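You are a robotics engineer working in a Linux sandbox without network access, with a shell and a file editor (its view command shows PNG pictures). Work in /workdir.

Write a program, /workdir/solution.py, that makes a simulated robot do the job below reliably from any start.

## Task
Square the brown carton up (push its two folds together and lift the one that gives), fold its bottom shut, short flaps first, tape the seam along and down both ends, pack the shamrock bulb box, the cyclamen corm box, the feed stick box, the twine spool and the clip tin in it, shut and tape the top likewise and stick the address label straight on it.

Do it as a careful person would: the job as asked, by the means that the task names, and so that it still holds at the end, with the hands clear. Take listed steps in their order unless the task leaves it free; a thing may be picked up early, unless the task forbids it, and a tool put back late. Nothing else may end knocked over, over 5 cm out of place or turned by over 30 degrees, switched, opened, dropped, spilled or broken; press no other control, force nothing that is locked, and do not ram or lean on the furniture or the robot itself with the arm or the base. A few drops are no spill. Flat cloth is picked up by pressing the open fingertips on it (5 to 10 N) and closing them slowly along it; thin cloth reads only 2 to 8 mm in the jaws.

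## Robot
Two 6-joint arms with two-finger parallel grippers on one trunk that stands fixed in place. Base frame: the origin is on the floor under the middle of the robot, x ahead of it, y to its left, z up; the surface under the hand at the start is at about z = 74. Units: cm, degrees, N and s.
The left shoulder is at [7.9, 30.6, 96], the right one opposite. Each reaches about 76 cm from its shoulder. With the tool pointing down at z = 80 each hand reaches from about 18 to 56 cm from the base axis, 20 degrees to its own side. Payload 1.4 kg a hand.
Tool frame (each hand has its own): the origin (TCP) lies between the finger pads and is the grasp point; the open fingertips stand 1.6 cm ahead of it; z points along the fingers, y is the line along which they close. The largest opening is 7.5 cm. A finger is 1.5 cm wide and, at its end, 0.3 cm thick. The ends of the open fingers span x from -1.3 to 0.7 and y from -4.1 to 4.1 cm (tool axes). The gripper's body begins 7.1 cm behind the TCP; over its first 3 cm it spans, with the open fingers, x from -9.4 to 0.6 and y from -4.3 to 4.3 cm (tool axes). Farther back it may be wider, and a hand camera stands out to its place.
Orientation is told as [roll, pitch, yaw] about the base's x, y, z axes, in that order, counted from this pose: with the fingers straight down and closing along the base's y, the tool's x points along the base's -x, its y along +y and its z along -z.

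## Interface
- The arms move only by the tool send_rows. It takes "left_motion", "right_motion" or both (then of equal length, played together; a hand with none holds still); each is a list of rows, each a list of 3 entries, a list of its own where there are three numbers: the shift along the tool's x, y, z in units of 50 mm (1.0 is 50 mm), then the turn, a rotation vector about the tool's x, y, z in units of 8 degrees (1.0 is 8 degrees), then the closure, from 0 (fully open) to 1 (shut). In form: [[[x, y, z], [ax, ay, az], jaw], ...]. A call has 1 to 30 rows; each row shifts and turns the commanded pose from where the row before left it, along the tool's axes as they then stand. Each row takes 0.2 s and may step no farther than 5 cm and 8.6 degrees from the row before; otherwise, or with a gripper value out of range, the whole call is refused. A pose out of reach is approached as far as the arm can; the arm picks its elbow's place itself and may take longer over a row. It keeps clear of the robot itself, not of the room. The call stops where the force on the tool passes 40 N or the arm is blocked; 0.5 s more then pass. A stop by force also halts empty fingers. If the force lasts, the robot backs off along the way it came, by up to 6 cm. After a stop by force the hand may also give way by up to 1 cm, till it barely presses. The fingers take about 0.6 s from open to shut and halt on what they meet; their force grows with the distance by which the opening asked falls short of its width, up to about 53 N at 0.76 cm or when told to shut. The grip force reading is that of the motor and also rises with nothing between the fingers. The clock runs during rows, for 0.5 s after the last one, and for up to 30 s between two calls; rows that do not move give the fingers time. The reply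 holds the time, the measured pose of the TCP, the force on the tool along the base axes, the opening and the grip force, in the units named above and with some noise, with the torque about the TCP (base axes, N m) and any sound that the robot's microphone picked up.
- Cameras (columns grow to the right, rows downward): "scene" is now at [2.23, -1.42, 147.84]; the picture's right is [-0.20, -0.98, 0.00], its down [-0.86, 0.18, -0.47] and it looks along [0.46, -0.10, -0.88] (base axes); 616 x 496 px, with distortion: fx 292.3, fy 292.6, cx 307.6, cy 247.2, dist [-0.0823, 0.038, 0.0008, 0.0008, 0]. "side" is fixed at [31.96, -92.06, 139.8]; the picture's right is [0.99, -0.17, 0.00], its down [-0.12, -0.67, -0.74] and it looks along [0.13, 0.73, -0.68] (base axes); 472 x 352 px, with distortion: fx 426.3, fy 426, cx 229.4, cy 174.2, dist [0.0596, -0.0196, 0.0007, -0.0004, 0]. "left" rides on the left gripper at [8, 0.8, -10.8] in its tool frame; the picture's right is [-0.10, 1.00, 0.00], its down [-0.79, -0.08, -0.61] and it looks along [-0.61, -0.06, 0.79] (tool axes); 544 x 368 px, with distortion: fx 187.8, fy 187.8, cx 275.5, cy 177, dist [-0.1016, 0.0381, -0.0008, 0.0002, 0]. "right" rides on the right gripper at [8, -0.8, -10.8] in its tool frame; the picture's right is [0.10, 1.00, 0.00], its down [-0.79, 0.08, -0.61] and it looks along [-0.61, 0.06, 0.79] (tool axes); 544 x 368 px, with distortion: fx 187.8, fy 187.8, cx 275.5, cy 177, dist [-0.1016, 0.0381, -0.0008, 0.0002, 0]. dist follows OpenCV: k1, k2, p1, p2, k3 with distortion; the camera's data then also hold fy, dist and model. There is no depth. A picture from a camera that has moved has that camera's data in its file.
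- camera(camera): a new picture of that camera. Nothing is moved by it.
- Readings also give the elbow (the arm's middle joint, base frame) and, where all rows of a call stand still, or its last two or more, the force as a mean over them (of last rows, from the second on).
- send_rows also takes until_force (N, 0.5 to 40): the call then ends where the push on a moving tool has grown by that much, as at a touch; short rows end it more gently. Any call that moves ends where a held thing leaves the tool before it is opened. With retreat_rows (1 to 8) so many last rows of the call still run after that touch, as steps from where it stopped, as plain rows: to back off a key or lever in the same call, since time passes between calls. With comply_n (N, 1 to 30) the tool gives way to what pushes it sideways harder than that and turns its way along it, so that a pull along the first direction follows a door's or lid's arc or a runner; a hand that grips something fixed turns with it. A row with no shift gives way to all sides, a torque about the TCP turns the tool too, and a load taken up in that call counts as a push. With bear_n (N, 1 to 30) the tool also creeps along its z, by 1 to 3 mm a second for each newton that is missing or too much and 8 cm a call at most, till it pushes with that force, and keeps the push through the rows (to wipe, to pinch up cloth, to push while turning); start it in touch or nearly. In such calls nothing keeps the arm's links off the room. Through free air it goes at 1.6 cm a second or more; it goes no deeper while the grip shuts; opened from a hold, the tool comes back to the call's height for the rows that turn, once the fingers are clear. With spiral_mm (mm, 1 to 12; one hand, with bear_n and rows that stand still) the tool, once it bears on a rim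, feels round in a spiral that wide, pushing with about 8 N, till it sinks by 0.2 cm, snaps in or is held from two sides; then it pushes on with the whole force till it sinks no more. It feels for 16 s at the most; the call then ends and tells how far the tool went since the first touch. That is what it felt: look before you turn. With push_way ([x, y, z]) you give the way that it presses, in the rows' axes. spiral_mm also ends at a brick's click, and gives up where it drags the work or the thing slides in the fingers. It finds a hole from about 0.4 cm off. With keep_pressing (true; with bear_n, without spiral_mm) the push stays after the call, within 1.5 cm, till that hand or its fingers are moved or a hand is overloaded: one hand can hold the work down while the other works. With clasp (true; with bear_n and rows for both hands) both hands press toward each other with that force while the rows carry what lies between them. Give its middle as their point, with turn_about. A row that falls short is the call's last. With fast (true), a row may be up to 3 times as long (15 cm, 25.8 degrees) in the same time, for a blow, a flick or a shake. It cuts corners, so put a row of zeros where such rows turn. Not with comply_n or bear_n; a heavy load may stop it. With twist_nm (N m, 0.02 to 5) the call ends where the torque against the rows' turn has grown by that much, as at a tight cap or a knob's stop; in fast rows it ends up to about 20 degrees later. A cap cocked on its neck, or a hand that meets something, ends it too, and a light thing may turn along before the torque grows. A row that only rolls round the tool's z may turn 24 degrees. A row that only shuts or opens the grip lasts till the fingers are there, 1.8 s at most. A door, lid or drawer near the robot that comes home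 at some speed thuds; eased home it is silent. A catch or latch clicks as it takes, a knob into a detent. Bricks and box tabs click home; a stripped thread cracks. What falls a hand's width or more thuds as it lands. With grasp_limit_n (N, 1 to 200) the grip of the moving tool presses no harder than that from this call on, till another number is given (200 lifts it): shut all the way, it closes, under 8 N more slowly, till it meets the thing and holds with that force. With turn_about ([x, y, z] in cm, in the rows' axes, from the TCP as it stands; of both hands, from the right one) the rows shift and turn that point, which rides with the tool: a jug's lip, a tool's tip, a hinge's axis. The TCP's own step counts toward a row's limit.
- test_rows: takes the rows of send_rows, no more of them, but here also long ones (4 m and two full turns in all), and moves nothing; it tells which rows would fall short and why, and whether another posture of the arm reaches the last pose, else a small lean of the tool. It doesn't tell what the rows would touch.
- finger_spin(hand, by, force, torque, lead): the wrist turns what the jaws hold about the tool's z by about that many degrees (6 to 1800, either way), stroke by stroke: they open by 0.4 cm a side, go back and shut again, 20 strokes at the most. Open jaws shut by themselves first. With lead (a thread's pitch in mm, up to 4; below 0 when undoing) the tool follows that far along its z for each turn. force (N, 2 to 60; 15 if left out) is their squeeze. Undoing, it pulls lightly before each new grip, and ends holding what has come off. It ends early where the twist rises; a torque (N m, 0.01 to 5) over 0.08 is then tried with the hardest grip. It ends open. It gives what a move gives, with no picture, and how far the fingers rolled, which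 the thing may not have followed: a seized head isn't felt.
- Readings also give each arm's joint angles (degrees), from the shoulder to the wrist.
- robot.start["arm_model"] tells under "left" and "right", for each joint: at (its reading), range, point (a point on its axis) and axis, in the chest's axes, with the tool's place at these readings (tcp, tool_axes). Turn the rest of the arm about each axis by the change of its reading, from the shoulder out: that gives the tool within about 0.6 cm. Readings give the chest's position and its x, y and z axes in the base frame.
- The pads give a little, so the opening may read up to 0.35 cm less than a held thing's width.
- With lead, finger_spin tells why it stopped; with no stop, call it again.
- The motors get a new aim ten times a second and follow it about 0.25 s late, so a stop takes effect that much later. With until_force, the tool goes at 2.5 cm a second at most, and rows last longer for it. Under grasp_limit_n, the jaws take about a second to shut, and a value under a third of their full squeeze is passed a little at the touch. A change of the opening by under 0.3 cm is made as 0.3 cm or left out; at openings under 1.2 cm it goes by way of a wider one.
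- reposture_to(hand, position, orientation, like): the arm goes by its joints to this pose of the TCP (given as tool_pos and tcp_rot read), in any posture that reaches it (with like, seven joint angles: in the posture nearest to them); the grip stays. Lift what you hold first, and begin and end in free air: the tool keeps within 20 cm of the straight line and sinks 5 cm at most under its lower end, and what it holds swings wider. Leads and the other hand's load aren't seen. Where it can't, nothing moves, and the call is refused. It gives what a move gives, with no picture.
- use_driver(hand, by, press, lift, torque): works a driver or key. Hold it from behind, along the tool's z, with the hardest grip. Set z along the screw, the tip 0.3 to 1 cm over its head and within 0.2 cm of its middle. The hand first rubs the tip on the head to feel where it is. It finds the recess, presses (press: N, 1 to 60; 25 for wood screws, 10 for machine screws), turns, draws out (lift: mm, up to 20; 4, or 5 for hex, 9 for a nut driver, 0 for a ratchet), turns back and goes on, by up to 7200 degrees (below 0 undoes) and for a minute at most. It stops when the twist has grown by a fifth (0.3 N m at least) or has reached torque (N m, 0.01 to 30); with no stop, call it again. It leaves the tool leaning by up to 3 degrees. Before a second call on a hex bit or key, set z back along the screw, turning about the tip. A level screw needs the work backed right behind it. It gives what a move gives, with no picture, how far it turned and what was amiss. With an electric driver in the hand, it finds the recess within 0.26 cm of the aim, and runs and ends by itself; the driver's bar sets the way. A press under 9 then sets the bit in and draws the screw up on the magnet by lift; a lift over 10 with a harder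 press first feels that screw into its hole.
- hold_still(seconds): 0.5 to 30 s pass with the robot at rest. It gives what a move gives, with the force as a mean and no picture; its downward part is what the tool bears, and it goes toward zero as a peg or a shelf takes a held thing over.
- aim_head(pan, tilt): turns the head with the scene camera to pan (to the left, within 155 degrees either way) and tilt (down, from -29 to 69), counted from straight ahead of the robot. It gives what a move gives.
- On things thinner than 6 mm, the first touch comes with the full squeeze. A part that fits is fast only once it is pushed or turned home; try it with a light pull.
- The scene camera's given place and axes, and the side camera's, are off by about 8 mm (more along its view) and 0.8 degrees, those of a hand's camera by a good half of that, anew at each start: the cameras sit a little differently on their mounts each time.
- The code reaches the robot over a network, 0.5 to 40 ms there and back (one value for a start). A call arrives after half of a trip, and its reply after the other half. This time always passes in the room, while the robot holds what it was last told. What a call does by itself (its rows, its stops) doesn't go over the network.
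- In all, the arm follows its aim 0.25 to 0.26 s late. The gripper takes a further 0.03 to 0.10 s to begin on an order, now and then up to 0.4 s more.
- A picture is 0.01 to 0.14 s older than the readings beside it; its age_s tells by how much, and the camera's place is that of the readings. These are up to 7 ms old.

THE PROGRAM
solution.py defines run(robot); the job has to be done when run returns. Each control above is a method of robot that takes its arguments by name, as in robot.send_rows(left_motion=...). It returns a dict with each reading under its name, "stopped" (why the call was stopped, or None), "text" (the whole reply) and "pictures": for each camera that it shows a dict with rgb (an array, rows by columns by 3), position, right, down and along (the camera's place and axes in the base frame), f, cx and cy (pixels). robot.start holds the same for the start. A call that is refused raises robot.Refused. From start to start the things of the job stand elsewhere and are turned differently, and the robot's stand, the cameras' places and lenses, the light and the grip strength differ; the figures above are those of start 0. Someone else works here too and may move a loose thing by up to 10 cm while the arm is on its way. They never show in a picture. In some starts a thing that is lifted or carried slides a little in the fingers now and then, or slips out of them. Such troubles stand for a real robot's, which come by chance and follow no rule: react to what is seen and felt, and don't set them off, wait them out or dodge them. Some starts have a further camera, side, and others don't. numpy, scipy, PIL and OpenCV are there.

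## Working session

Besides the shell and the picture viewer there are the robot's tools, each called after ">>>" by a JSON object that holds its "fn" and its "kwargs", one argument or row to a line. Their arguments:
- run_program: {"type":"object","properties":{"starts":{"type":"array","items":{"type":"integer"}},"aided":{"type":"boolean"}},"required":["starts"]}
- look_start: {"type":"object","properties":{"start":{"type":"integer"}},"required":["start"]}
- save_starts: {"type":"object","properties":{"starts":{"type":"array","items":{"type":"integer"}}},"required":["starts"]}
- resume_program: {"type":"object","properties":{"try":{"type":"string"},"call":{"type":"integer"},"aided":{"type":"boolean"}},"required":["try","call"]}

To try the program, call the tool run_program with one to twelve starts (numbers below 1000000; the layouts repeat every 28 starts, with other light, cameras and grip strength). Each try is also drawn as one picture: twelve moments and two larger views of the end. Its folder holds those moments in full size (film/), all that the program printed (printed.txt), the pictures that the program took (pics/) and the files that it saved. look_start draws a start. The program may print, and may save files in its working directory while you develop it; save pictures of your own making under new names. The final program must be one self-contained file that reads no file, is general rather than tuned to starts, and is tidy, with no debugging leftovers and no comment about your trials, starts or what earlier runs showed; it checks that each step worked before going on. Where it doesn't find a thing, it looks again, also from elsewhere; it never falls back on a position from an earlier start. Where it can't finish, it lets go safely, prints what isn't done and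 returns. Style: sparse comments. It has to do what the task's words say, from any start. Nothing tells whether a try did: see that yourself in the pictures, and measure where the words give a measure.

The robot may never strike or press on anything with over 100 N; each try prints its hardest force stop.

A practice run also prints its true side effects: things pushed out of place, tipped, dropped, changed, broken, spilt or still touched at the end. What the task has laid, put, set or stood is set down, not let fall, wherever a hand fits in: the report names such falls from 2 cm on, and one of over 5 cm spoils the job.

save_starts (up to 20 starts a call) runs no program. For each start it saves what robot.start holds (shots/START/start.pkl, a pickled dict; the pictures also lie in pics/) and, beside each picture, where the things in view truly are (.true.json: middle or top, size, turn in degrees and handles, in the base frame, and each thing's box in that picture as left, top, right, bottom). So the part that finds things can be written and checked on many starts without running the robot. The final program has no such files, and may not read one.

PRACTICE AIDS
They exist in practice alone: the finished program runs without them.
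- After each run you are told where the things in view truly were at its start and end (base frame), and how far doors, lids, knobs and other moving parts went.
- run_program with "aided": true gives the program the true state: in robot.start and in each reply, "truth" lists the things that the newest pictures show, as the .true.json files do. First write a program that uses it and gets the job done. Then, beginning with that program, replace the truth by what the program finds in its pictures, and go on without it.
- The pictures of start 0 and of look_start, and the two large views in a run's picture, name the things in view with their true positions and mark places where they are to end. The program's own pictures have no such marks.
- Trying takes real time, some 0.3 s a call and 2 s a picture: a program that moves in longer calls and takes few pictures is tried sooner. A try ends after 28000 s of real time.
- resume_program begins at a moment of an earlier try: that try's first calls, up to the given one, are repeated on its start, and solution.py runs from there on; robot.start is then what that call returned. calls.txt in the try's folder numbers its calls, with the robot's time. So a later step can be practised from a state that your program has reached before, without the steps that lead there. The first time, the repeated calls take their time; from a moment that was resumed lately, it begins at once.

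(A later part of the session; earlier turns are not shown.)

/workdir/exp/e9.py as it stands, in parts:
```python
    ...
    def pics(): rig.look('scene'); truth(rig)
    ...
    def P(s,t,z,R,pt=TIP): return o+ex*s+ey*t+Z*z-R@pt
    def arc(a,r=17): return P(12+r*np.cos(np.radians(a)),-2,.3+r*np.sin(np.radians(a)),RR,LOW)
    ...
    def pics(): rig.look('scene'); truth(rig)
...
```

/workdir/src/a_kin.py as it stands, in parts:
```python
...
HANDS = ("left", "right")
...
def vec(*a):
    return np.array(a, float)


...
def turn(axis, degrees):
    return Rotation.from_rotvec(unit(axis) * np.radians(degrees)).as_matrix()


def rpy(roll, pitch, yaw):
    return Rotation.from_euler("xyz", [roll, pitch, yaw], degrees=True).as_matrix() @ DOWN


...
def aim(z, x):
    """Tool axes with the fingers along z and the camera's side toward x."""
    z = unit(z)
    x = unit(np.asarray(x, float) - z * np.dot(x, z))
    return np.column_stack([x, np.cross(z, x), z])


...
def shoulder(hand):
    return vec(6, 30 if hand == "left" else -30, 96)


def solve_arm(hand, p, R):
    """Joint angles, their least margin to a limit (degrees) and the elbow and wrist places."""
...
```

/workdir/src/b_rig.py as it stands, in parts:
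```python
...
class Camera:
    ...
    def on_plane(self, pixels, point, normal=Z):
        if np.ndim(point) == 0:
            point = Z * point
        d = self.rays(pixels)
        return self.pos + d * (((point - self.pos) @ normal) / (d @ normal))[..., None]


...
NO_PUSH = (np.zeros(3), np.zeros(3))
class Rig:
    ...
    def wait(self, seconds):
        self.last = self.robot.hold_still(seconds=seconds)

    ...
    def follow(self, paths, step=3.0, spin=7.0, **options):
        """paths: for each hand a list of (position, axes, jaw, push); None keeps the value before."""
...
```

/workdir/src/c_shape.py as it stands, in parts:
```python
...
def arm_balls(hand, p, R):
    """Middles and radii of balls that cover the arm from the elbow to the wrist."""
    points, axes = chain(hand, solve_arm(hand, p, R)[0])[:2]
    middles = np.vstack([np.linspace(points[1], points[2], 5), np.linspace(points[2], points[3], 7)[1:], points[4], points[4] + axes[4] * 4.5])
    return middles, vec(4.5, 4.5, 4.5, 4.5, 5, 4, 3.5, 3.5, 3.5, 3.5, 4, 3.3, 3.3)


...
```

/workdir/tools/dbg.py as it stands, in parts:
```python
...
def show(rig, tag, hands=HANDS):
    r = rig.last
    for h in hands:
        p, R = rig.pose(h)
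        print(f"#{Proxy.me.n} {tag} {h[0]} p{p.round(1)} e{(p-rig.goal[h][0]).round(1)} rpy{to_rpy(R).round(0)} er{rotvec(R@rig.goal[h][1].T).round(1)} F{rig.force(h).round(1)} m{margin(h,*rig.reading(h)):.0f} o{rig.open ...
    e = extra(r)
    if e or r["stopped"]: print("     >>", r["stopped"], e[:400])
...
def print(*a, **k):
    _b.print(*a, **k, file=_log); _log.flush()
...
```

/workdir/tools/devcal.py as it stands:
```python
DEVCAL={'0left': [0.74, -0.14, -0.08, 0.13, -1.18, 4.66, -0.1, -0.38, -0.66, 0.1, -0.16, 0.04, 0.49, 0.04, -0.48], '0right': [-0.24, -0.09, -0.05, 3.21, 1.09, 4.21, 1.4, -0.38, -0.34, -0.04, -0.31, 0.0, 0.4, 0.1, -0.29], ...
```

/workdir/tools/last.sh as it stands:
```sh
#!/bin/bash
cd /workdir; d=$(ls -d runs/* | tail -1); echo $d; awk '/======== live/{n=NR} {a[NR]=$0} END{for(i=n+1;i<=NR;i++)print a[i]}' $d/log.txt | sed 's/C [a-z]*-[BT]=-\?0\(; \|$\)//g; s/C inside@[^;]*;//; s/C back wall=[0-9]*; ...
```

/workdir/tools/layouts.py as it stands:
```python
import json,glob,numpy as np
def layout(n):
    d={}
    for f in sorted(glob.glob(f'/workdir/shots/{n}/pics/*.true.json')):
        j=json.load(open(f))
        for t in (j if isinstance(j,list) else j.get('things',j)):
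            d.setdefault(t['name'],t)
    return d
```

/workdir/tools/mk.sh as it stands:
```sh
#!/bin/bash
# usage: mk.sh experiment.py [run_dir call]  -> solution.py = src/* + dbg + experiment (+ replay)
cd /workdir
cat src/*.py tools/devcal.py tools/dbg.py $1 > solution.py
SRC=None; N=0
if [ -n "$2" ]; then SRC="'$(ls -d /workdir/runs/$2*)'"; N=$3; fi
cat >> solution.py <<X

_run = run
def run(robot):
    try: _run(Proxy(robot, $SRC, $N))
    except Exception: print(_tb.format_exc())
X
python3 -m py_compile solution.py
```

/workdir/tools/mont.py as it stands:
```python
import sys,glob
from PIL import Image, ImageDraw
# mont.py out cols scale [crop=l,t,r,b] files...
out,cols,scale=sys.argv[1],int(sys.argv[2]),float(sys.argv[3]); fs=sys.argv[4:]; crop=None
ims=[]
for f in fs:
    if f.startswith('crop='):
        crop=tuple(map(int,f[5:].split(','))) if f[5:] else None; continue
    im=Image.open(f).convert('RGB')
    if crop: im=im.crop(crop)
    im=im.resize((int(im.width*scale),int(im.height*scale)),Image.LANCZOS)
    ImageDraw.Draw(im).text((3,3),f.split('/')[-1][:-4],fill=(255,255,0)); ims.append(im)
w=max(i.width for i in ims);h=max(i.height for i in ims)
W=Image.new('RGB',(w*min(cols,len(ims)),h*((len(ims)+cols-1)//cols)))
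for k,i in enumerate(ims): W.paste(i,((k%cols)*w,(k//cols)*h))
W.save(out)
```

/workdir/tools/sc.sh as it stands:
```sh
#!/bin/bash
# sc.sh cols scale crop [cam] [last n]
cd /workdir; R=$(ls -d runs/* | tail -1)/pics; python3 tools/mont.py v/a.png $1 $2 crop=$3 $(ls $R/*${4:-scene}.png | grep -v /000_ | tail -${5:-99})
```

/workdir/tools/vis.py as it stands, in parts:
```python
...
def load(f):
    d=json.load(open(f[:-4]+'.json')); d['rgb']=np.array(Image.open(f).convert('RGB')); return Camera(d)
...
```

```bash
cd /workdir; tools/last.sh; tools/sc.sh 4 1 180,130,500,370 scene 4
```

```text
runs/020_start4
     T: C@[49.4, -6.5, 74.2] y-91.0 t0;  C left wall=54; C right wall=54;  
#13 pin l p[30.2  3.3 80.3] e[0. 0. 0.] rpy[ 58.  -5. -98.] er[0. 0. 0.] F[-0.2  0.7  0. ] m35 o0.0
#13 pin r p[ 47.1 -27.8  90.3] e[-0.  0.  0.] rpy[37. -3. -3.] er[0. 0. 0.] F[ 0.  -2.7 -0.7] m17 o0.0
     >> None left hand out of reach, approached as far as the arm can: row 1 (row 1: the arm would meet the robot's body; short by 0.4 cm and 0.0 degrees)
     T: C@[48.7, -4.1, 74.9] y-89.0 t3;  C right wall=48;  
#15 a70 r p[ 47.1 -25.6  90.4] e[-0.3 -0.3 -1.1] rpy[37. -2. -2.] er[-1.8  1.2  0.2] F[-1.7 -4.4  2.6] m18 o0.0
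     T: C@[48.7, -4.2, 74.2] y-89.0 t0;  C right wall=60;  
#17 a80 r p[ 47.  -23.   91.7] e[-0.3 -0.5 -0.6] rpy[37. -2. -3.] er[-1.7  1.4 -0. ] F[ 1.1 -4.2  4.4] m20 o0.0
     T: C@[48.7, -4.2, 74.2] y-89.0 t0;  C right wall=70;  
#19 a90 r p[ 47.  -19.8  92.5] e[-0.4 -0.3 -0. ] rpy[37. -2. -3.] er[-1.5  1.6 -0.2] F[ 1.5 -3.2  4.8] m22 o0.0
     T: C@[48.7, -4.2, 74.2] y-89.0 t0;  C right wall=81;  
```

View /workdir/v/a.png

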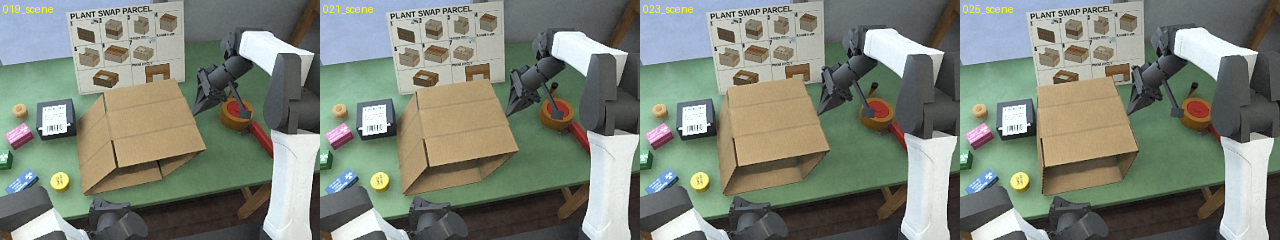

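```bash
cd /workdir; cat >> exp/e9.py <<'E'
    rig.follow({'right':[(arc(97.5),RR,1,(-Z*10,LOW))]},step=.6);show(rig,f'sq',['right']);pics()
    R3=aim(-Z+ey*1.1+ex*.3,-ey)
    def fl(a,r=6.5): return P(-4,-5.9-r*np.cos(np.radians(a))-.4*np.sin(np.radians(a)),17.6-r*np.sin(np.radians(a))+.4*np.cos(np.radians(a)),R3)
    rig.follow({'left':[(P(-12,-17,10,R3),R3,1,NO_PUSH),(P(-10,-17,21,R3),),(fl(-20),)]})
    for top in(45,90):
        rig.follow({'left':[(fl(a),) for a in range(0,top+1,15)]},step=1);show(rig,f'f{top}');pics()
        rig.follow({'left':[(fl(a),) for a in range(top,-31,-15)]},step=2);pics()
E
tools/mk.sh exp/e9.py 020 20
```

```text
(no output)
```

>>> {"fn": "resume_program", "kwargs": {
  "try": "020_start4",
  "call": 20,
  "aided": true
}}

```text
start 4: the program ran to its end; ended at 47 s after 11 calls; force stops 0; side effects: parcel right is still touched; parcel back is still touched; picture: runs/021_start4/film.png
truly, at the start (base frame, cm): brown carton middle [49.5, -6.5, 74.2], turned -90.0 degrees; shamrock bulb box middle [50.2, 33.1, 76.0], turned 86.0 degrees; brown carton inside top [45.0, -6.5, 82.8], turned -90.0 degrees; cyclamen corm box middle [58.4, 27.0, 76.0], turned 121.0 degrees; feed stick box middle [41.2, 25.3, 75.2], turned 130.0 degrees; twine spool middle [69.4, 27.5, 75.9], turned 145.0 degrees; clip tin middle [39.6, 13.8, 75.5], turned -174.0 degrees; address label middle [59.0, 14.0, 81.5], turned -90.0 degrees; brown carton front bottom flap middle [40.1, -6.5, 74.2], turned to 0.0 degrees (shut 90.0, open 0.0); brown carton left bottom flap middle [40.5, -3.0, 74.9], turned to 0.0 degrees (shut 90.0, open 0.0); brown carton back bottom flap middle [40.1, -23.5, 75.2], turned to 0.0 degrees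 (shut 90.0, open 0.0); brown carton left wall middle [49.5, -3.0, 74.9], turned to 2.0 degrees (shut 90.0, open 0.0); brown carton right bottom flap middle [40.5, -27.0, 74.5], turned to -0.0 degrees (shut 90.0, open 0.0); brown carton back wall middle [49.5, -23.5, 75.2], turned to 178.0 degrees (shut 90.0, open 0.0); spider plantlet middle [49.9, 73.3, 79.8], turned 90.0 degrees; brown carton right wall middle [49.5, -27.0, 74.5], turned to 2.0 degrees (shut 90.0, open 0.0)
truly, at the end (base frame, cm): brown carton middle [50.7, -3.8, 74.2], turned -95.0 degrees; shamrock bulb box middle [50.2, 33.1, 76.0], turned 86.0 degrees; brown carton inside top [46.3, -3.4, 82.8], turned -95.0 degrees; cyclamen corm box middle [58.4, 27.0, 76.0], turned 121.0 degrees; feed stick box middle [41.2, 25.3, 75.2], turned 130.0 degrees; twine spool middle [69.4, 27.5, 75.9], turned 145.0 degrees; clip tin middle [39.6, 13.8, 75.5], turned -174.0 degrees; address label middle [59.0, 14.0, 81.5], turned -90.0 degrees; brown carton back bottom flap middle [41.5, -4.0, 90.4], turned to 15.6 degrees (shut 90.0, open 0.0); brown carton right wall middle [49.6, -16.5, 82.8], turned to 86.6 degrees (shut 90.0, open 0.0); brown carton right bottom flap middle [40.6, -15.7, 82.8], turned to -0.6 degrees (shut 90.0, open 0.0); brown carton back wall middle [50.7, -4.8, 91.5], turned to 93.4 degrees (shut 90.0, open 0.0); brown carton right top flap middle [58.6, -17.3, 82.8], turned to -0.0 degrees (shut 90.0, open 0.0); brown carton back top flap middle [60.0, -5.7, 91.5], turned to 0.0 degrees (shut 90.0, open 0.0); brown carton left bottom flap middle [42.8, 8.6, 82.9], turned to 0.0 degrees (shut 90.0, open 0.0); brown carton front bottom flap middle [41.4, -3.0, 74.2], turned to 0.1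 degrees (shut 90.0, open 0.0)
truly, parts that move: brown carton front bottom flap turns from 90 (shut) to 0 (open) degrees: 0 at the start, 0 to 0.1 on the way, 0.1 at the end; brown carton left bottom flap turns from 90 (shut) to 0 (open) degrees: 0 at the start, 0 to 0 on the way, 0 at the end; brown carton back bottom flap turns from 90 (shut) to 0 (open) degrees: 0 at the start, -11.1 to 46.6 on the way, 15.6 at the end; brown carton left wall turns from 90 (shut) to 0 (open) degrees: 2 at the start, 2 to 86.3 on the way, 86.3 at the end; brown carton right bottom flap turns from 90 (shut) to 0 (open) degrees: -0 at the start, -0.6 to -0 on the way, -0.6 at the end; brown carton back wall turns from 90 (shut) to 0 (open) degrees: 178 at the start, 89.9 to 178 on the way, 93.4 at the end; brown carton right wall turns from 90 (shut) to 0 (open) degrees: 2 at the start, 2 to 90.1 on the way, 86.6 at the end; brown carton left top flap turns from 90 (shut) to 0 (open) degrees: 0 at the start, 0 to 0 on the way, 0 at the end
```

```bash
cd /workdir; tools/last.sh; tools/sc.sh 4 1 180,130,500,370 scene 4
```

```text
runs/021_start4
     T: C@[48.7, -4.2, 74.2] y-89.0 t0;  C right wall=81;  
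#21 sq r p[ 46.9 -17.3  92.6] e[-0.4 -0.1  0.2] rpy[37. -2. -3.] er[-1.2  1.5 -0.3] F[ 0.9 -1.8  9.5] m25 o0.0
     T: C@[48.7, -4.2, 74.2] y-89.0 t0;  C right wall=90;  
#24 f45 l p[36.  -0.4 87.5] e[-1.5  1.8 -0.8] rpy[ 34. -38. -54.] er[4.9 3.1 0.3] F[-5.3  2.9  0.8] m55 o0.0
#24 f45 r p[ 47.3 -17.9  92.6] e[-0.1 -0.6  0.2] rpy[37. -3. -4.] er[-1.3  0.9 -1. ] F[-5.6 -2.5  7.6] m25 o0.0
     T: C@[50.3, -3.9, 74.2] y-94.0 t0;  C back-B=5; C right wall=86;  
     T: C@[50.3, -3.9, 74.2] y-94.0 t0;  C back-B=-11; C right wall=86;  
#28 f90 l p[38.8 -1.6 83.8] e[-3.2  0.6 -2.4] rpy[ 29. -36. -54.] er[ 3.9  6.9 -3. ] F[-11.4   6.6  -0.5] m62 o0.0
#28 f90 r p[ 47.5 -17.8  92.6] e[ 0.1 -0.5  0.2] rpy[38. -3. -4.] er[-1.2  0.1 -0.8] F[ 2.1 -2.6 10.2] m26 o0.0
     T: C@[50.7, -3.8, 74.2] y-95.0 t0;  C back-B=47; C right wall=86; C right-B=-1;  C left wall=86
     T: C@[50.7, -3.8, 74.2] y-95.0 t0;  C back-B=16; C right wall=87; C right-B=-1;  
```

View /workdir/v/a.png

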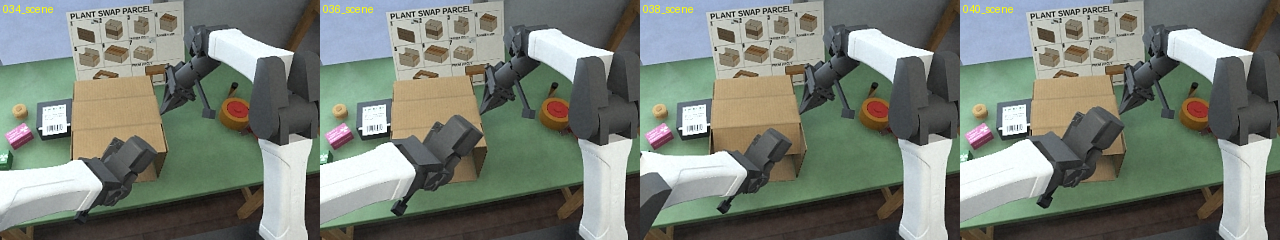

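```bash
cd /workdir; python3 - <<'E'
s=open('exp/e9.py').read()
s=s[:s.index("    R3=aim(-Z+ey*1.1")]
s+='''    R3=aim(-Z+ey*1.6+ex*.2,-ex)
    def fl(a,r=6.5): return P(-5,-5.9-r*np.cos(np.radians(a))-.4*np.sin(np.radians(a)),17.6-r*np.sin(np.radians(a))+.4*np.cos(np.radians(a)),R3)
    R4=aim(-Z+ey*.8+ex*.2,-ex)
    rig.follow({'left':[(P(-16,-18,10,R3),R3,1,NO_PUSH),(P(-16,-18,22,R4),R4),(P(-5,-13,22,R4),R4),(fl(-20),R3)]});show(rig,'over',['left'])
    for top in(60,90,120):
        rig.follow({'left':[(fl(a),) for a in range(0,top+1,15)]},step=1);show(rig,f'f{top}',['left']);pics()
        rig.follow({'left':[(fl(a),) for a in range(top,-16,-15)]},step=2);pics()
    rig.wait(20);pics()
'''
open('exp/e9.py','w').write(s)
E
tools/mk.sh exp/e9.py 021 22
```

```text
(no output)
```

>>> {"fn": "resume_program", "kwargs": {
  "try": "021_start4",
  "call": 22,
  "aided": true
}}

```text
start 4: the program ran to its end; ended at 73 s after 15 calls; force stops 0; side effects: parcel right is still touched; parcel back is still touched; picture: runs/022_start4/film.png
truly, at the start (base frame, cm): brown carton middle [49.5, -6.5, 74.2], turned -90.0 degrees; shamrock bulb box middle [50.2, 33.1, 76.0], turned 86.0 degrees; brown carton inside top [45.0, -6.5, 82.8], turned -90.0 degrees; cyclamen corm box middle [58.4, 27.0, 76.0], turned 121.0 degrees; feed stick box middle [41.2, 25.3, 75.2], turned 130.0 degrees; twine spool middle [69.4, 27.5, 75.9], turned 145.0 degrees; clip tin middle [39.6, 13.8, 75.5], turned -174.0 degrees; address label middle [59.0, 14.0, 81.5], turned -90.0 degrees; brown carton front bottom flap middle [40.1, -6.5, 74.2], turned to 0.0 degrees (shut 90.0, open 0.0); brown carton left bottom flap middle [40.5, -3.0, 74.9], turned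 to 0.0 degrees (shut 90.0, open 0.0); brown carton back bottom flap middle [40.1, -23.5, 75.2], turned to 0.0 degrees (shut 90.0, open 0.0); brown carton left wall middle [49.5, -3.0, 74.9], turned to 2.0 degrees (shut 90.0, open 0.0); brown carton right bottom flap middle [40.5, -27.0, 74.5], turned to -0.0 degrees (shut 90.0, open 0.0); brown carton back wall middle [49.5, -23.5, 75.2], turned to 178.0 degrees (shut 90.0, open 0.0); spider plantlet middle [49.9, 73.3, 79.8], turned 90.0 degrees; brown carton right wall middle [49.5, -27.0, 74.5], turned to 2.0 degrees (shut 90.0, open 0.0)
truly, at the end (base frame, cm): brown carton middle [55.1, -4.8, 74.2], turned -113.0 degrees; shamrock bulb box middle [50.2, 33.1, 76.0], turned 86.0 degrees; brown carton inside top [51.0, -3.1, 82.8], turned -113.0 degrees; cyclamen corm box middle [58.4, 27.0, 76.0], turned 121.0 degrees; feed stick box middle [41.2, 25.3, 75.2], turned 130.0 degrees; twine spool middle [69.4, 27.5, 75.9], turned 145.0 degrees; clip tin middle [39.6, 13.8, 75.5], turned -174.0 degrees; address label middle [59.0, 14.0, 81.5], turned -90.0 degrees; brown carton right wall middle [50.0, -16.5, 82.8], turned to 86.3 degrees (shut 90.0, open 0.0); brown carton back bottom flap middle [46.3, -2.2, 89.9], turned to 21.3 degrees (shut 90.0, open 0.0); brown carton right bottom flap middle [41.8, -12.9, 82.8], turned to -0.0 degrees (shut 90.0, open 0.0); brown carton back wall middle [54.7, -5.8, 91.5], turned to 93.7 degrees (shut 90.0, open 0.0); brown carton right top flap middle [58.3, -20.1, 82.8], turned to -0.0 degrees (shut 90.0, open 0.0); brown carton back top flap middle [63.3, -9.6, 91.5], turned to 0.0 degrees (shut 90.0, open 0.0); brown carton left bottom flap middle [51.5, 9.4, 82.9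], turned to 0.0 degrees (shut 90.0, open 0.0); brown carton front bottom flap middle [46.5, -1.1, 74.2], turned to 0.1 degrees (shut 90.0, open 0.0)
truly, parts that move: brown carton front bottom flap turns from 90 (shut) to 0 (open) degrees: 0 at the start, 0 to 0.1 on the way, 0.1 at the end; brown carton left bottom flap turns from 90 (shut) to 0 (open) degrees: 0 at the start, 0 to 0 on the way, 0 at the end; brown carton back bottom flap turns from 90 (shut) to 0 (open) degrees: 0 at the start, 0 to 46.5 on the way, 21.3 at the end; brown carton left wall turns from 90 (shut) to 0 (open) degrees: 2 at the start, 2 to 91.4 on the way, 86.2 at the end; brown carton right bottom flap turns from 90 (shut) to 0 (open) degrees: -0 at the start, -0 to -0 on the way, -0 at the end; brown carton back wall turns from 90 (shut) to 0 (open) degrees: 178 at the start, 88.6 to 178 on the way, 93.7 at the end; brown carton right wall turns from 90 (shut) to 0 (open) degrees: 2 at the start, 2 to 91.4 on the way, 86.3 at the end; brown carton right top flap turns from 90 (shut) to 0 (open) degrees: -0 at the start, -0 to -0 on the way, -0 at the end
```

```bash
cd /workdir; tools/last.sh
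```

```text
runs/022_start4
     T: C@[48.7, -4.2, 74.2] y-89.0 t0;  C right wall=90;  
#23 over l p[36.3 -1.5 95.2] e[-0.  -0.2  0.2] rpy[ 58.  -3. -95.] er[-0.1 -0.   0.3] F[ 0.  -0.1  2.1] m45 o0.0
#24 f60 l p[39.1 -3.1 91.6] e[ 0.4 -1.7  4.6] rpy[ 65.  -7. -95.] er[-4.8 -6.6  0.9] F[-5.6  0.7  9.8] m44 o0.0
     T: C@[48.7, -4.2, 74.2] y-89.0 t0;  C back-B=16;  C right wall=90; C left wall=90; 
     T: C@[48.7, -4.2, 74.2] y-89.0 t0;  C back-B=4; C right wall=90;  C left wall=90
#28 f90 l p[42.2 -1.5 88.8] e[ 0.3 -0.1  2.9] rpy[ 63.  -4. -93.] er[-1.2 -4.8  2.5] F[-3.8  2.1  5.6] m46 o0.0
     T: C@[51.8, -5.1, 74.2] y-102.0 t0;  C back-B=46; C right wall=91;  C left wall=91; 
     T: C@[51.8, -5.1, 74.2] y-102.0 t0;  C back-B=21; C right wall=91;  
#32 f120 l p[43.6  0.2 84.8] e[-1.5  1.5 -1.9] rpy[ 54.   2. -95.] er[5.3 3.2 0.5] F[-5.4  5.4 -0.5] m52 o0.0
     T: C@[55.1, -4.8, 74.2] y-113.0 t0;  C back-B=29; C right wall=86;  C left wall=86; 
     T: C@[55.1, -4.9, 74.2] y-113.0 t0;  C right wall=86; C back-B=21;  
     T: C@[55.1, -4.8, 74.2] y-113.0 t0;  C right wall=86; C back-B=21;  
```

```bash
cd /workdir; R=runs/022_start4; ls $R/pics | tail -14 | tr '\n' ' '; ls $R/film; python3 tools/mont.py v/a.png 3 2 crop=210,180,420,370 $(ls $R/pics/*scene.png | tail -7 | sed -n '1p;3p;5p')
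```

```text
035_scene.json 035_scene.png 037_scene.json 037_scene.png 039_scene.json 039_scene.png 041_scene.json 041_scene.png 043_scene.json 043_scene.png 045_scene.json 045_scene.png 048_scene.json 048_scene.png 00_30s.png
01_32s.png
02_38s.png
03_38s.png
04_40s.png
05_43s.png
06_46s.png
07_50s.png
08_52s.png
09_73s.png
10_73s.png
11_73s.png
```

View /workdir/v/a.png

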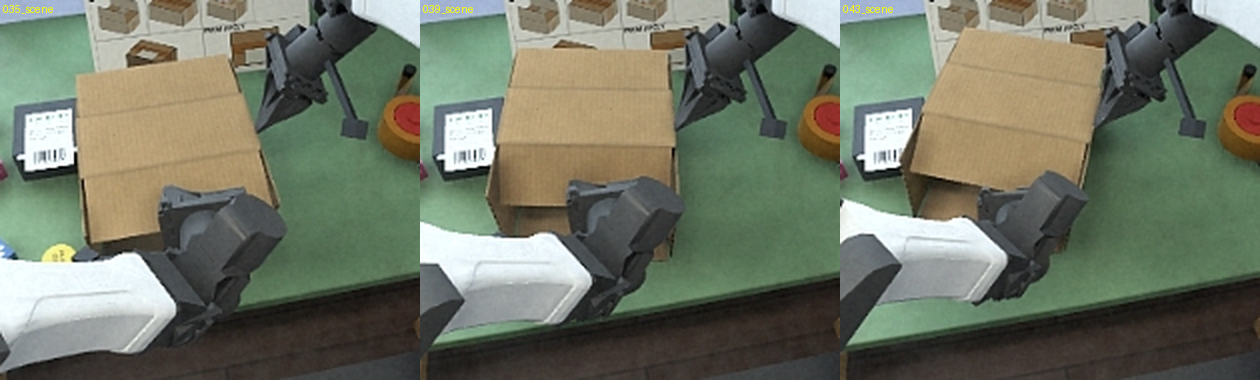

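```bash
cd /workdir; python3 - <<'E'
s=open('exp/e9.py').read()
s=s[:s.index("    R3=aim(-Z+ey*1.6+ex*.2")]
s+='''    rig.follow({'right':[(arc(a),RR,1,(-U(a-8)*8,LOW)) for a in(105,115,125)]},step=.6);show(rig,'over',['right']);pics()
    rig.follow({'right':[(None,None,1,NO_PUSH),(rig.goal['right'][0]+Z*7+ex*2,)]},step=3);show(rig,'off',['right']);pics()
    rig.wait(10);pics()
'''
open('exp/e9b.py','w').write(s)
E
tools/mk.sh exp/e9b.py 021 22
```

```text
(no output)
```

>>> {"fn": "resume_program", "kwargs": {
  "try": "021_start4",
  "call": 22,
  "aided": true
}}

```text
start 4: the program ran to its end; ended at 47 s after 6 calls; force stops 0; side effects: none; picture: runs/023_start4/film.png
truly, at the start (base frame, cm): brown carton middle [49.5, -6.5, 74.2], turned -90.0 degrees; shamrock bulb box middle [50.2, 33.1, 76.0], turned 86.0 degrees; brown carton inside top [45.0, -6.5, 82.8], turned -90.0 degrees; cyclamen corm box middle [58.4, 27.0, 76.0], turned 121.0 degrees; feed stick box middle [41.2, 25.3, 75.2], turned 130.0 degrees; twine spool middle [69.4, 27.5, 75.9], turned 145.0 degrees; clip tin middle [39.6, 13.8, 75.5], turned -174.0 degrees; address label middle [59.0, 14.0, 81.5], turned -90.0 degrees; brown carton front bottom flap middle [40.1, -6.5, 74.2], turned to 0.0 degrees (shut 90.0, open 0.0); brown carton left bottom flap middle [40.5, -3.0, 74.9], turned to 0.0 degrees (shut 90.0, open 0.0); brown carton back bottom flap middle [40.1, -23.5, 75.2], turned to 0.0 degrees (shut 90.0, open 0.0); brown carton left wall middle [49.5, -3.0, 74.9], turned to 2.0 degrees (shut 90.0, open 0.0); brown carton right bottom flap middle [40.5, -27.0, 74.5], turned to -0.0 degrees (shut 90.0, open 0.0); brown carton back wall middle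 [49.5, -23.5, 75.2], turned to 178.0 degrees (shut 90.0, open 0.0); spider plantlet middle [49.9, 73.3, 79.8], turned 90.0 degrees; brown carton right wall middle [49.5, -27.0, 74.5], turned to 2.0 degrees (shut 90.0, open 0.0)
truly, at the end (base frame, cm): brown carton middle [45.6, -8.0, 74.2], turned -102.0 degrees; shamrock bulb box middle [50.2, 33.1, 76.0], turned 86.0 degrees; brown carton inside top [41.3, -7.1, 82.8], turned -102.0 degrees; cyclamen corm box middle [58.4, 27.0, 76.0], turned 121.0 degrees; feed stick box middle [41.2, 25.3, 75.2], turned 130.0 degrees; twine spool middle [69.4, 27.5, 75.9], turned 145.0 degrees; clip tin middle [39.6, 13.8, 75.5], turned -174.0 degrees; address label middle [59.0, 14.0, 81.5], turned -90.0 degrees; brown carton back wall middle [44.3, -14.3, 90.3], turned to 112.2 degrees (shut 90.0, open 0.0); brown carton left bottom flap middle [38.7, 2.6, 82.3], turned to -0.0 degrees (shut 90.0, open 0.0); brown carton back top flap middle [53.5, -16.2, 90.4], turned to -1.3 degrees (shut 90.0, open 0.0); brown carton front bottom flap middle [36.4, -6.1, 74.2], turned to 0.9 degrees (shut 90.0, open 0.0); brown carton back bottom flap middle [35.1, -12.4, 90.3], turned to 0.0 degrees (shut 90.0, open 0.0); brown carton left wall middle [47.5, 0.7, 82.3], turned to 67.8 degrees (shut 90.0, open 0.0); brown carton left top flap middle [56.2, -1.4, 82.2], turned to 4.8 degrees (shut 90.0, open 0.0); brown carton right wall middle [42.5, -23.1, 82.2], turned to 67.8 degrees (shut 90.0, open 0.0)
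truly, parts that move: brown carton front bottom flap turns from 90 (shut) to 0 (open) degrees: 0 at the start, 0 to 0.9 on the way, 0.9 at the end; brown carton left bottom flap turns from 90 (shut) to 0 (open) degrees: 0 at the start, 0 to 0 on the way, -0 at the end; brown carton back bottom flap turns from 90 (shut) to 0 (open) degrees: 0 at the start, 0 to 0 on the way, 0 at the end; brown carton left wall turns from 90 (shut) to 0 (open) degrees: 2 at the start, 2 to 72.5 on the way, 67.8 at the end; brown carton right bottom flap turns from 90 (shut) to 0 (open) degrees: -0 at the start, -0 to -0 on the way, -0 at the end; brown carton back wall turns from 90 (shut) to 0 (open) degrees: 178 at the start, 46.2 to 178 on the way, 112.2 at the end; brown carton right wall turns from 90 (shut) to 0 (open) degrees: 2 at the start, 2 to 133.8 on the way, 67.8 at the end; brown carton right top flap turns from 90 (shut) to 0 (open) degrees: -0 at the start, -0 to -0 on the way, -0 at the end
```

```bash
cd /workdir; tools/last.sh
```

```text
runs/023_start4
     T: C@[48.7, -4.2, 74.2] y-89.0 t0;  C right wall=90;  
#23 over r p[ 47.2 -10.9  88.5] e[-0.2 -1.1 -1. ] rpy[35. -3. -3.] er[-3.7  1.1 -0.7] F[-2.5  0.   1.9] m38 o0.0
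     T: C@[47.4, -9.6, 74.4] y-95.0 t1;  C right wall=134;  C back-T=-2
#25 off r p[ 47.3 -10.8  97.2] e[-0.1  1.   0.7] rpy[40. -3. -3.] er[ 1.6 -0.  -0.1] F[-3.  -0.1 -1.8] m24 o0.0
     T: C@[45.6, -8.0, 74.2] y-102.0 t0;   C back-T=-1; C front-B=1; C left wall=72; C right wall=72; C left-T=5
     T: C@[45.6, -8.0, 74.2] y-102.0 t0;   C back-T=-1; C front-B=1; C left wall=68; C left-T=5; C right wall=68
```

```bash
cd /workdir
cat > tools/tables.py <<'E'
exec(open('tools/vis.py').read()); sys.path.insert(0,'tools')
from layouts import *
out={}
for n in range(28):
    c=load(f'shots/{n}/pics/000_scene.png'); im=np.log(cv2.GaussianBlur(c.rgb.astype(np.float32),(0,0),1)+4)
    g=((im[...,1]-im[...,0]>.12)&(im[...,1]-im[...,2]>.1)).astype(np.uint8)
    g=cv2.morphologyEx(g,cv2.MORPH_OPEN,np.ones((5,5)))
    k,lab,st,_=cv2.connectedComponentsWithStats(g); big=[i for i in range(1,k) if st[i,4]>1200]
    v,u=np.nonzero(np.isin(lab,big)); P=c.on_plane(np.c_[u,v],74.)
    f=np.percentile(P[:,0],.5); l=np.percentile(P[:,1],99.7)
    d=layout(n); L=d['address label']; b=np.radians(L['yaw']); e=np.array([np.cos(b),np.sin(b)]); e2=np.array([-e[1],e[0]]); q=np.array(L['centre'][:2])
    cs=np.array([q+e*s+e2*t for s in(-6,6) for t in(-3.3,8.5)]+[q+e*s-e2*5.7 for s in(-3.8,3.8)])
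    print(f"{n:2d} front {f:.0f} left {l:.0f} feeder x {cs[:,0].min():.0f} y {cs[:,1].min():.0f}..{cs[:,1].max():.0f} gap {cs[:,0].min()-f:.0f}",end=' | ' if n%2==0 else '\n')
c=load('runs/010_start4/pics/006_scene.png'); s=load('runs/010_start4/pics/007_side.png')
for z in(70,80,85,89): print(z,c.on_plane(np.array([[160,395],[445,357]]),float(z)).round(0).tolist(), s.on_plane(np.array([[100,102],[98,170]]),float(z)).round(0).tolist())
E
python3 tools/tables.py
```

```text
 0 front 30 left 26 feeder x 57 y -13..1 gap 27 |  1 front 24 left 48 feeder x 48 y 11..26 gap 24
 2 front 34 left 30 feeder x 61 y -11..4 gap 27 |  3 front 35 left 34 feeder x 59 y -3..10 gap 24
 4 front 29 left 44 feeder x 53 y 8..20 gap 25 |  5 front 29 left 42 feeder x 53 y 8..20 gap 24
 6 front 23 left 26 feeder x 52 y -9..4 gap 28 |  7 front 33 left 34 feeder x 58 y -2..10 gap 25
 8 front 28 left 41 feeder x 54 y 2..15 gap 26 |  9 front 22 left 36 feeder x 47 y 2..16 gap 25
10 front 24 left 31 feeder x 48 y -8..6 gap 24 | 11 front 30 left 35 feeder x 47 y 2..15 gap 17
12 front 35 left 31 feeder x 56 y -2..11 gap 21 | 13 front 29 left 25 feeder x 53 y -12..0 gap 24
14 front 30 left 46 feeder x 53 y 8..20 gap 23 | 15 front 28 left 40 feeder x 53 y 3..15 gap 25
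16 front 24 left 35 feeder x 48 y -2..10 gap 24 | 17 front 24 left 32 feeder x 50 y -7..6 gap 26
18 front 35 left 42 feeder x 56 y -1..13 gap 22 | 19 front 26 left 41 feeder x 58 y 1..14 gap 32
20 front 25 left 27 feeder x 49 y -13..-1 gap 24 | 21 front 28 left 35 feeder x 55 y -1..12 gap 27
22 front 24 left 30 feeder x 48 y -7..5 gap 24 | 23 front 24 left 45 feeder x 50 y 5..20 gap 26
24 front 20 left 37 feeder x 46 y -6..10 gap 26 | 25 front 29 left 36 feeder x 49 y -2..12 gap 20
26 front 24 left 39 feeder x 48 y 3..15 gap 24 | 27 front 35 left 35 feeder x 54 y -2..11 gap 19
70 [[21.0, 36.0, 70.0], [17.0, -45.0, 70.0]] [[10.0, 65.0, 70.0], [12.0, 22.0, 70.0]]
80 [[19.0, 31.0, 80.0], [16.0, -39.0, 80.0]] [[14.0, 48.0, 80.0], [16.0, 11.0, 80.0]]
85 [[18.0, 29.0, 85.0], [15.0, -36.0, 85.0]] [[16.0, 39.0, 85.0], [17.0, 5.0, 85.0]]
89 [[17.0, 27.0, 89.0], [14.0, -34.0, 89.0]] [[17.0, 32.0, 89.0], [19.0, 0.0, 89.0]]
```

```bash
cd /workdir; cat > tools/gunsearch.py <<'E'
exec(open('tools/vis.py').read())
ROLLER=vec(14.15,-5.05,0)
def gun_pose(T,th,roller):
    a=np.radians(th); gx=-Z*np.cos(a)+T*np.sin(a); gz=np.cross(Z,T); G=np.column_stack([gx,np.cross(gz,gx),gz])
    return roller-G@ROLLER,G
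def tool(g,G,psi,gx=-6.4): return g+G@vec(gx,-1.65,0),G@rpy(0,-psi,0)
def path(H): return [(-13.55,H-4,12),(-13,H+1,0),(0,H+1.2,-25),(13,H+1,-45),(13.55,H-4,-55),(14,H-4,-25)]
def score(hand,c,az,psi,H):
    T=turn(Z,az)@X; ms=[]; ws=[]
    for u,z,th in path(H):
        p,R=tool(*gun_pose(T,th,vec(*c,z)+T*u),psi); q,m,el,w=solve_arm(hand,p,R)
        B,r=arm_balls(hand,p,R); B,r=B[7:],r[7:]
        mast=(np.hypot(B[:,0],B[:,1])-r-7).min(); sh=(np.linalg.norm(B-shoulder(hand),axis=1)-r-7).min()
        ms.append(min(m,mast*4,sh*4)); ws.append(p-R@vec(4.42,0,16.65))
    return min(ms),np.round(ms),np.round(ws)
if __name__=='__main__':
  for hand in HANDS:
    for c in((33,-8),(33,-24),(40,0),(40,-12),(40,-24),(48,-5),(48,-15),(48,-25)):
        print(hand,c,end=': ')
        for psi in(0,20,40):
            ok=[(az,min(score(hand,c,az,psi,H)[0] for H in(92.7,84.8))) for az in range(0,360,10)]
            good=[a for a,m in ok if m>8]; b=max(ok,key=lambda t:t[1])
            print(f"psi{psi} az {good[0] if good else '-'}..{good[-1] if good else '-'} best {b[0]}:{b[1]:.0f}",end=' | ')
        print()
E
python3 tools/gunsearch.py
```

```text
left (33, -8): psi0 az -..- best 0:-62 | psi20 az -..- best 70:-33 | psi40 az -..- best 60:-47 | 
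left (33, -24): psi0 az -..- best 0:-62 | psi20 az -..- best 50:-50 | psi40 az -..- best 40:-50 | 
left (40, 0): psi0 az -..- best 0:-62 | psi20 az -..- best 90:-29 | psi40 az -..- best 80:-41 | 
left (40, -12): psi0 az -..- best 0:-62 | psi20 az -..- best 70:-41 | psi40 az -..- best 60:-46 | 
left (40, -24): psi0 az -..- best 10:-62 | psi20 az -..- best 50:-55 | psi40 az -..- best 40:-54 | 
left (48, -5): psi0 az -..- best 10:-62 | psi20 az -..- best 80:-42 | psi40 az -..- best 70:-47 | 
left (48, -15): psi0 az -..- best 20:-62 | psi20 az -..- best 70:-52 | psi40 az -..- best 50:-55 | 
left (48, -25): psi0 az -..- best 20:-62 | psi20 az -..- best 50:-59 | psi40 az -..- best 40:-65 | 
right (33, -8): psi0 az -..- best 70:-62 | psi20 az -..- best 170:-34 | psi40 az -..- best 140:-48 | 
right (33, -24): psi0 az -..- best 70:-62 | psi20 az -..- best 150:-37 | psi40 az -..- best 90:-33 | 
right (40, 0): psi0 az -..- best 70:-62 | psi20 az -..- best 170:-31 | psi40 az -..- best 160:-44 | 
right (40, -12): psi0 az -..- best 60:-62 | psi20 az -..- best 160:-30 | psi40 az -..- best 160:-43 | 
right (40, -24): psi0 az -..- best 40:-62 | psi20 az -..- best 150:-33 | psi40 az -..- best 110:-48 | 
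right (48, -5): psi0 az -..- best 70:-62 | psi20 az -..- best 160:-30 | psi40 az -..- best 150:-41 | 
right (48, -15): psi0 az -..- best 50:-62 | psi20 az -..- best 150:-30 | psi40 az -..- best 140:-43 | 
right (48, -25): psi0 az -..- best 30:-62 | psi20 az -..- best 140:-28 | psi40 az -..- best 130:-41 | 
```

```bash
cd /workdir; sed -i 's/G@rpy(0,-psi,0)/G@turn(Y,-psi)@rpy(0,0,180)/; s/for psi in(0,20,40)/for psi in(-30,-10,15,35)/' tools/gunsearch.py; python3 tools/gunsearch.py
```

```text
left (33, -8): psi-30 az -..- best 40:-23 | psi-10 az -..- best 10:-0 | psi15 az -..- best 60:-11 | psi35 az -..- best 40:-13 | 
left (33, -24): psi-30 az -..- best 40:-8 | psi-10 az -..- best 50:-5 | psi15 az -..- best 30:-16 | psi35 az -..- best 30:-62 | 
left (40, 0): psi-30 az -..- best 50:-27 | psi-10 az -..- best 40:7 | psi15 az 70..80 best 80:15 | psi35 az 60..60 best 60:14 | 
left (40, -12): psi-30 az -..- best 40:-13 | psi-10 az -..- best 20:7 | psi15 az -..- best 50:1 | psi35 az -..- best 40:-42 | 
left (40, -24): psi-30 az -..- best 30:3 | psi-10 az -..- best 40:4 | psi15 az -..- best 40:-27 | psi35 az -..- best 40:-95 | 
left (48, -5): psi-30 az -..- best 50:-12 | psi-10 az 30..60 best 50:20 | psi15 az 50..60 best 60:25 | psi35 az -..- best 60:-43 | 
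left (48, -15): psi-30 az -..- best 50:-2 | psi-10 az 40..60 best 50:20 | psi15 az -..- best 50:-11 | psi35 az -..- best 50:-77 | 
left (48, -25): psi-30 az 40..40 best 40:16 | psi-10 az 40..40 best 40:21 | psi15 az -..- best 40:-49 | psi35 az -..- best 40:-124 | 
right (33, -8): psi-30 az -..- best 130:-46 | psi-10 az -..- best 100:-12 | psi15 az -..- best 170:4 | psi35 az -..- best 160:-19 | 
right (33, -24): psi-30 az -..- best 70:-47 | psi-10 az -..- best 90:-8 | psi15 az -..- best 90:7 | psi35 az -..- best 110:-8 | 
right (40, 0): psi-30 az -..- best 140:-28 | psi-10 az -..- best 110:4 | psi15 az -..- best 120:-6 | psi35 az -..- best 130:-18 | 
right (40, -12): psi-30 az -..- best 120:-38 | psi-10 az -..- best 100:2 | psi15 az 100..100 best 100:13 | psi35 az -..- best 120:-4 | 
right (40, -24): psi-30 az -..- best 100:-47 | psi-10 az -..- best 80:2 | psi15 az 80..100 best 100:17 | psi35 az 110..110 best 110:11 | 
right (48, -5): psi-30 az -..- best 120:-22 | psi-10 az 110..130 best 120:13 | psi15 az 110..120 best 110:24 | psi35 az -..- best 130:-3 | 
right (48, -15): psi-30 az -..- best 110:-29 | psi-10 az 110..110 best 110:9 | psi15 az 100..120 best 110:22 | psi35 az 120..120 best 120:15 | 
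right (48, -25): psi-30 az -..- best 100:-31 | psi-10 az -..- best 100:6 | psi15 az 80..130 best 110:31 | psi35 az 100..110 best 110:23 | 
```

```bash
cd /workdir
sed -n 1,16p exp/e4.py; ls runs/007_start0/pics/*.png runs/008_start0/pics/*.png | tr '\n' ' ' | sed 's/runs\/00._start0\/pics\///g'
```

```text
def run(robot):
    rig=Rig(robot)
    h='right'
    def go(p,R,pic=False,jaw=None,h='right',**k):
        m=margin(h,p,R)
        rig.move(h,vec(*p),R,jaw,**k); show(rig,f'go m{m:.0f}',[h])
        if pic: rig.look(h); truth(rig,'gun',True)
    R=rpy(0,-45,-7)
    go((45,-55,90),R)
    go((47,-72,86),R,True)
    go((50,-72.6,77.0),R,True,step=1.5)
    go((50,-72.6,77.0),R,True,1)
    go((46,-68,86),R,step=1.5)
    go((35,-45,95),R)
    go((33,-35,115),rpy(0,-95,0))
    go((25.5,-22,136),rpy(-95,-18,134),step=2)
000_left.png 000_right.png 000_scene.png 000_side.png 003_right.png 006_right.png 008_right.png 013_right.png 016_left.png 018_left.png 019_scene.png 020_side.png 017_scene.png 019_scene.png 021_scene.png 
```

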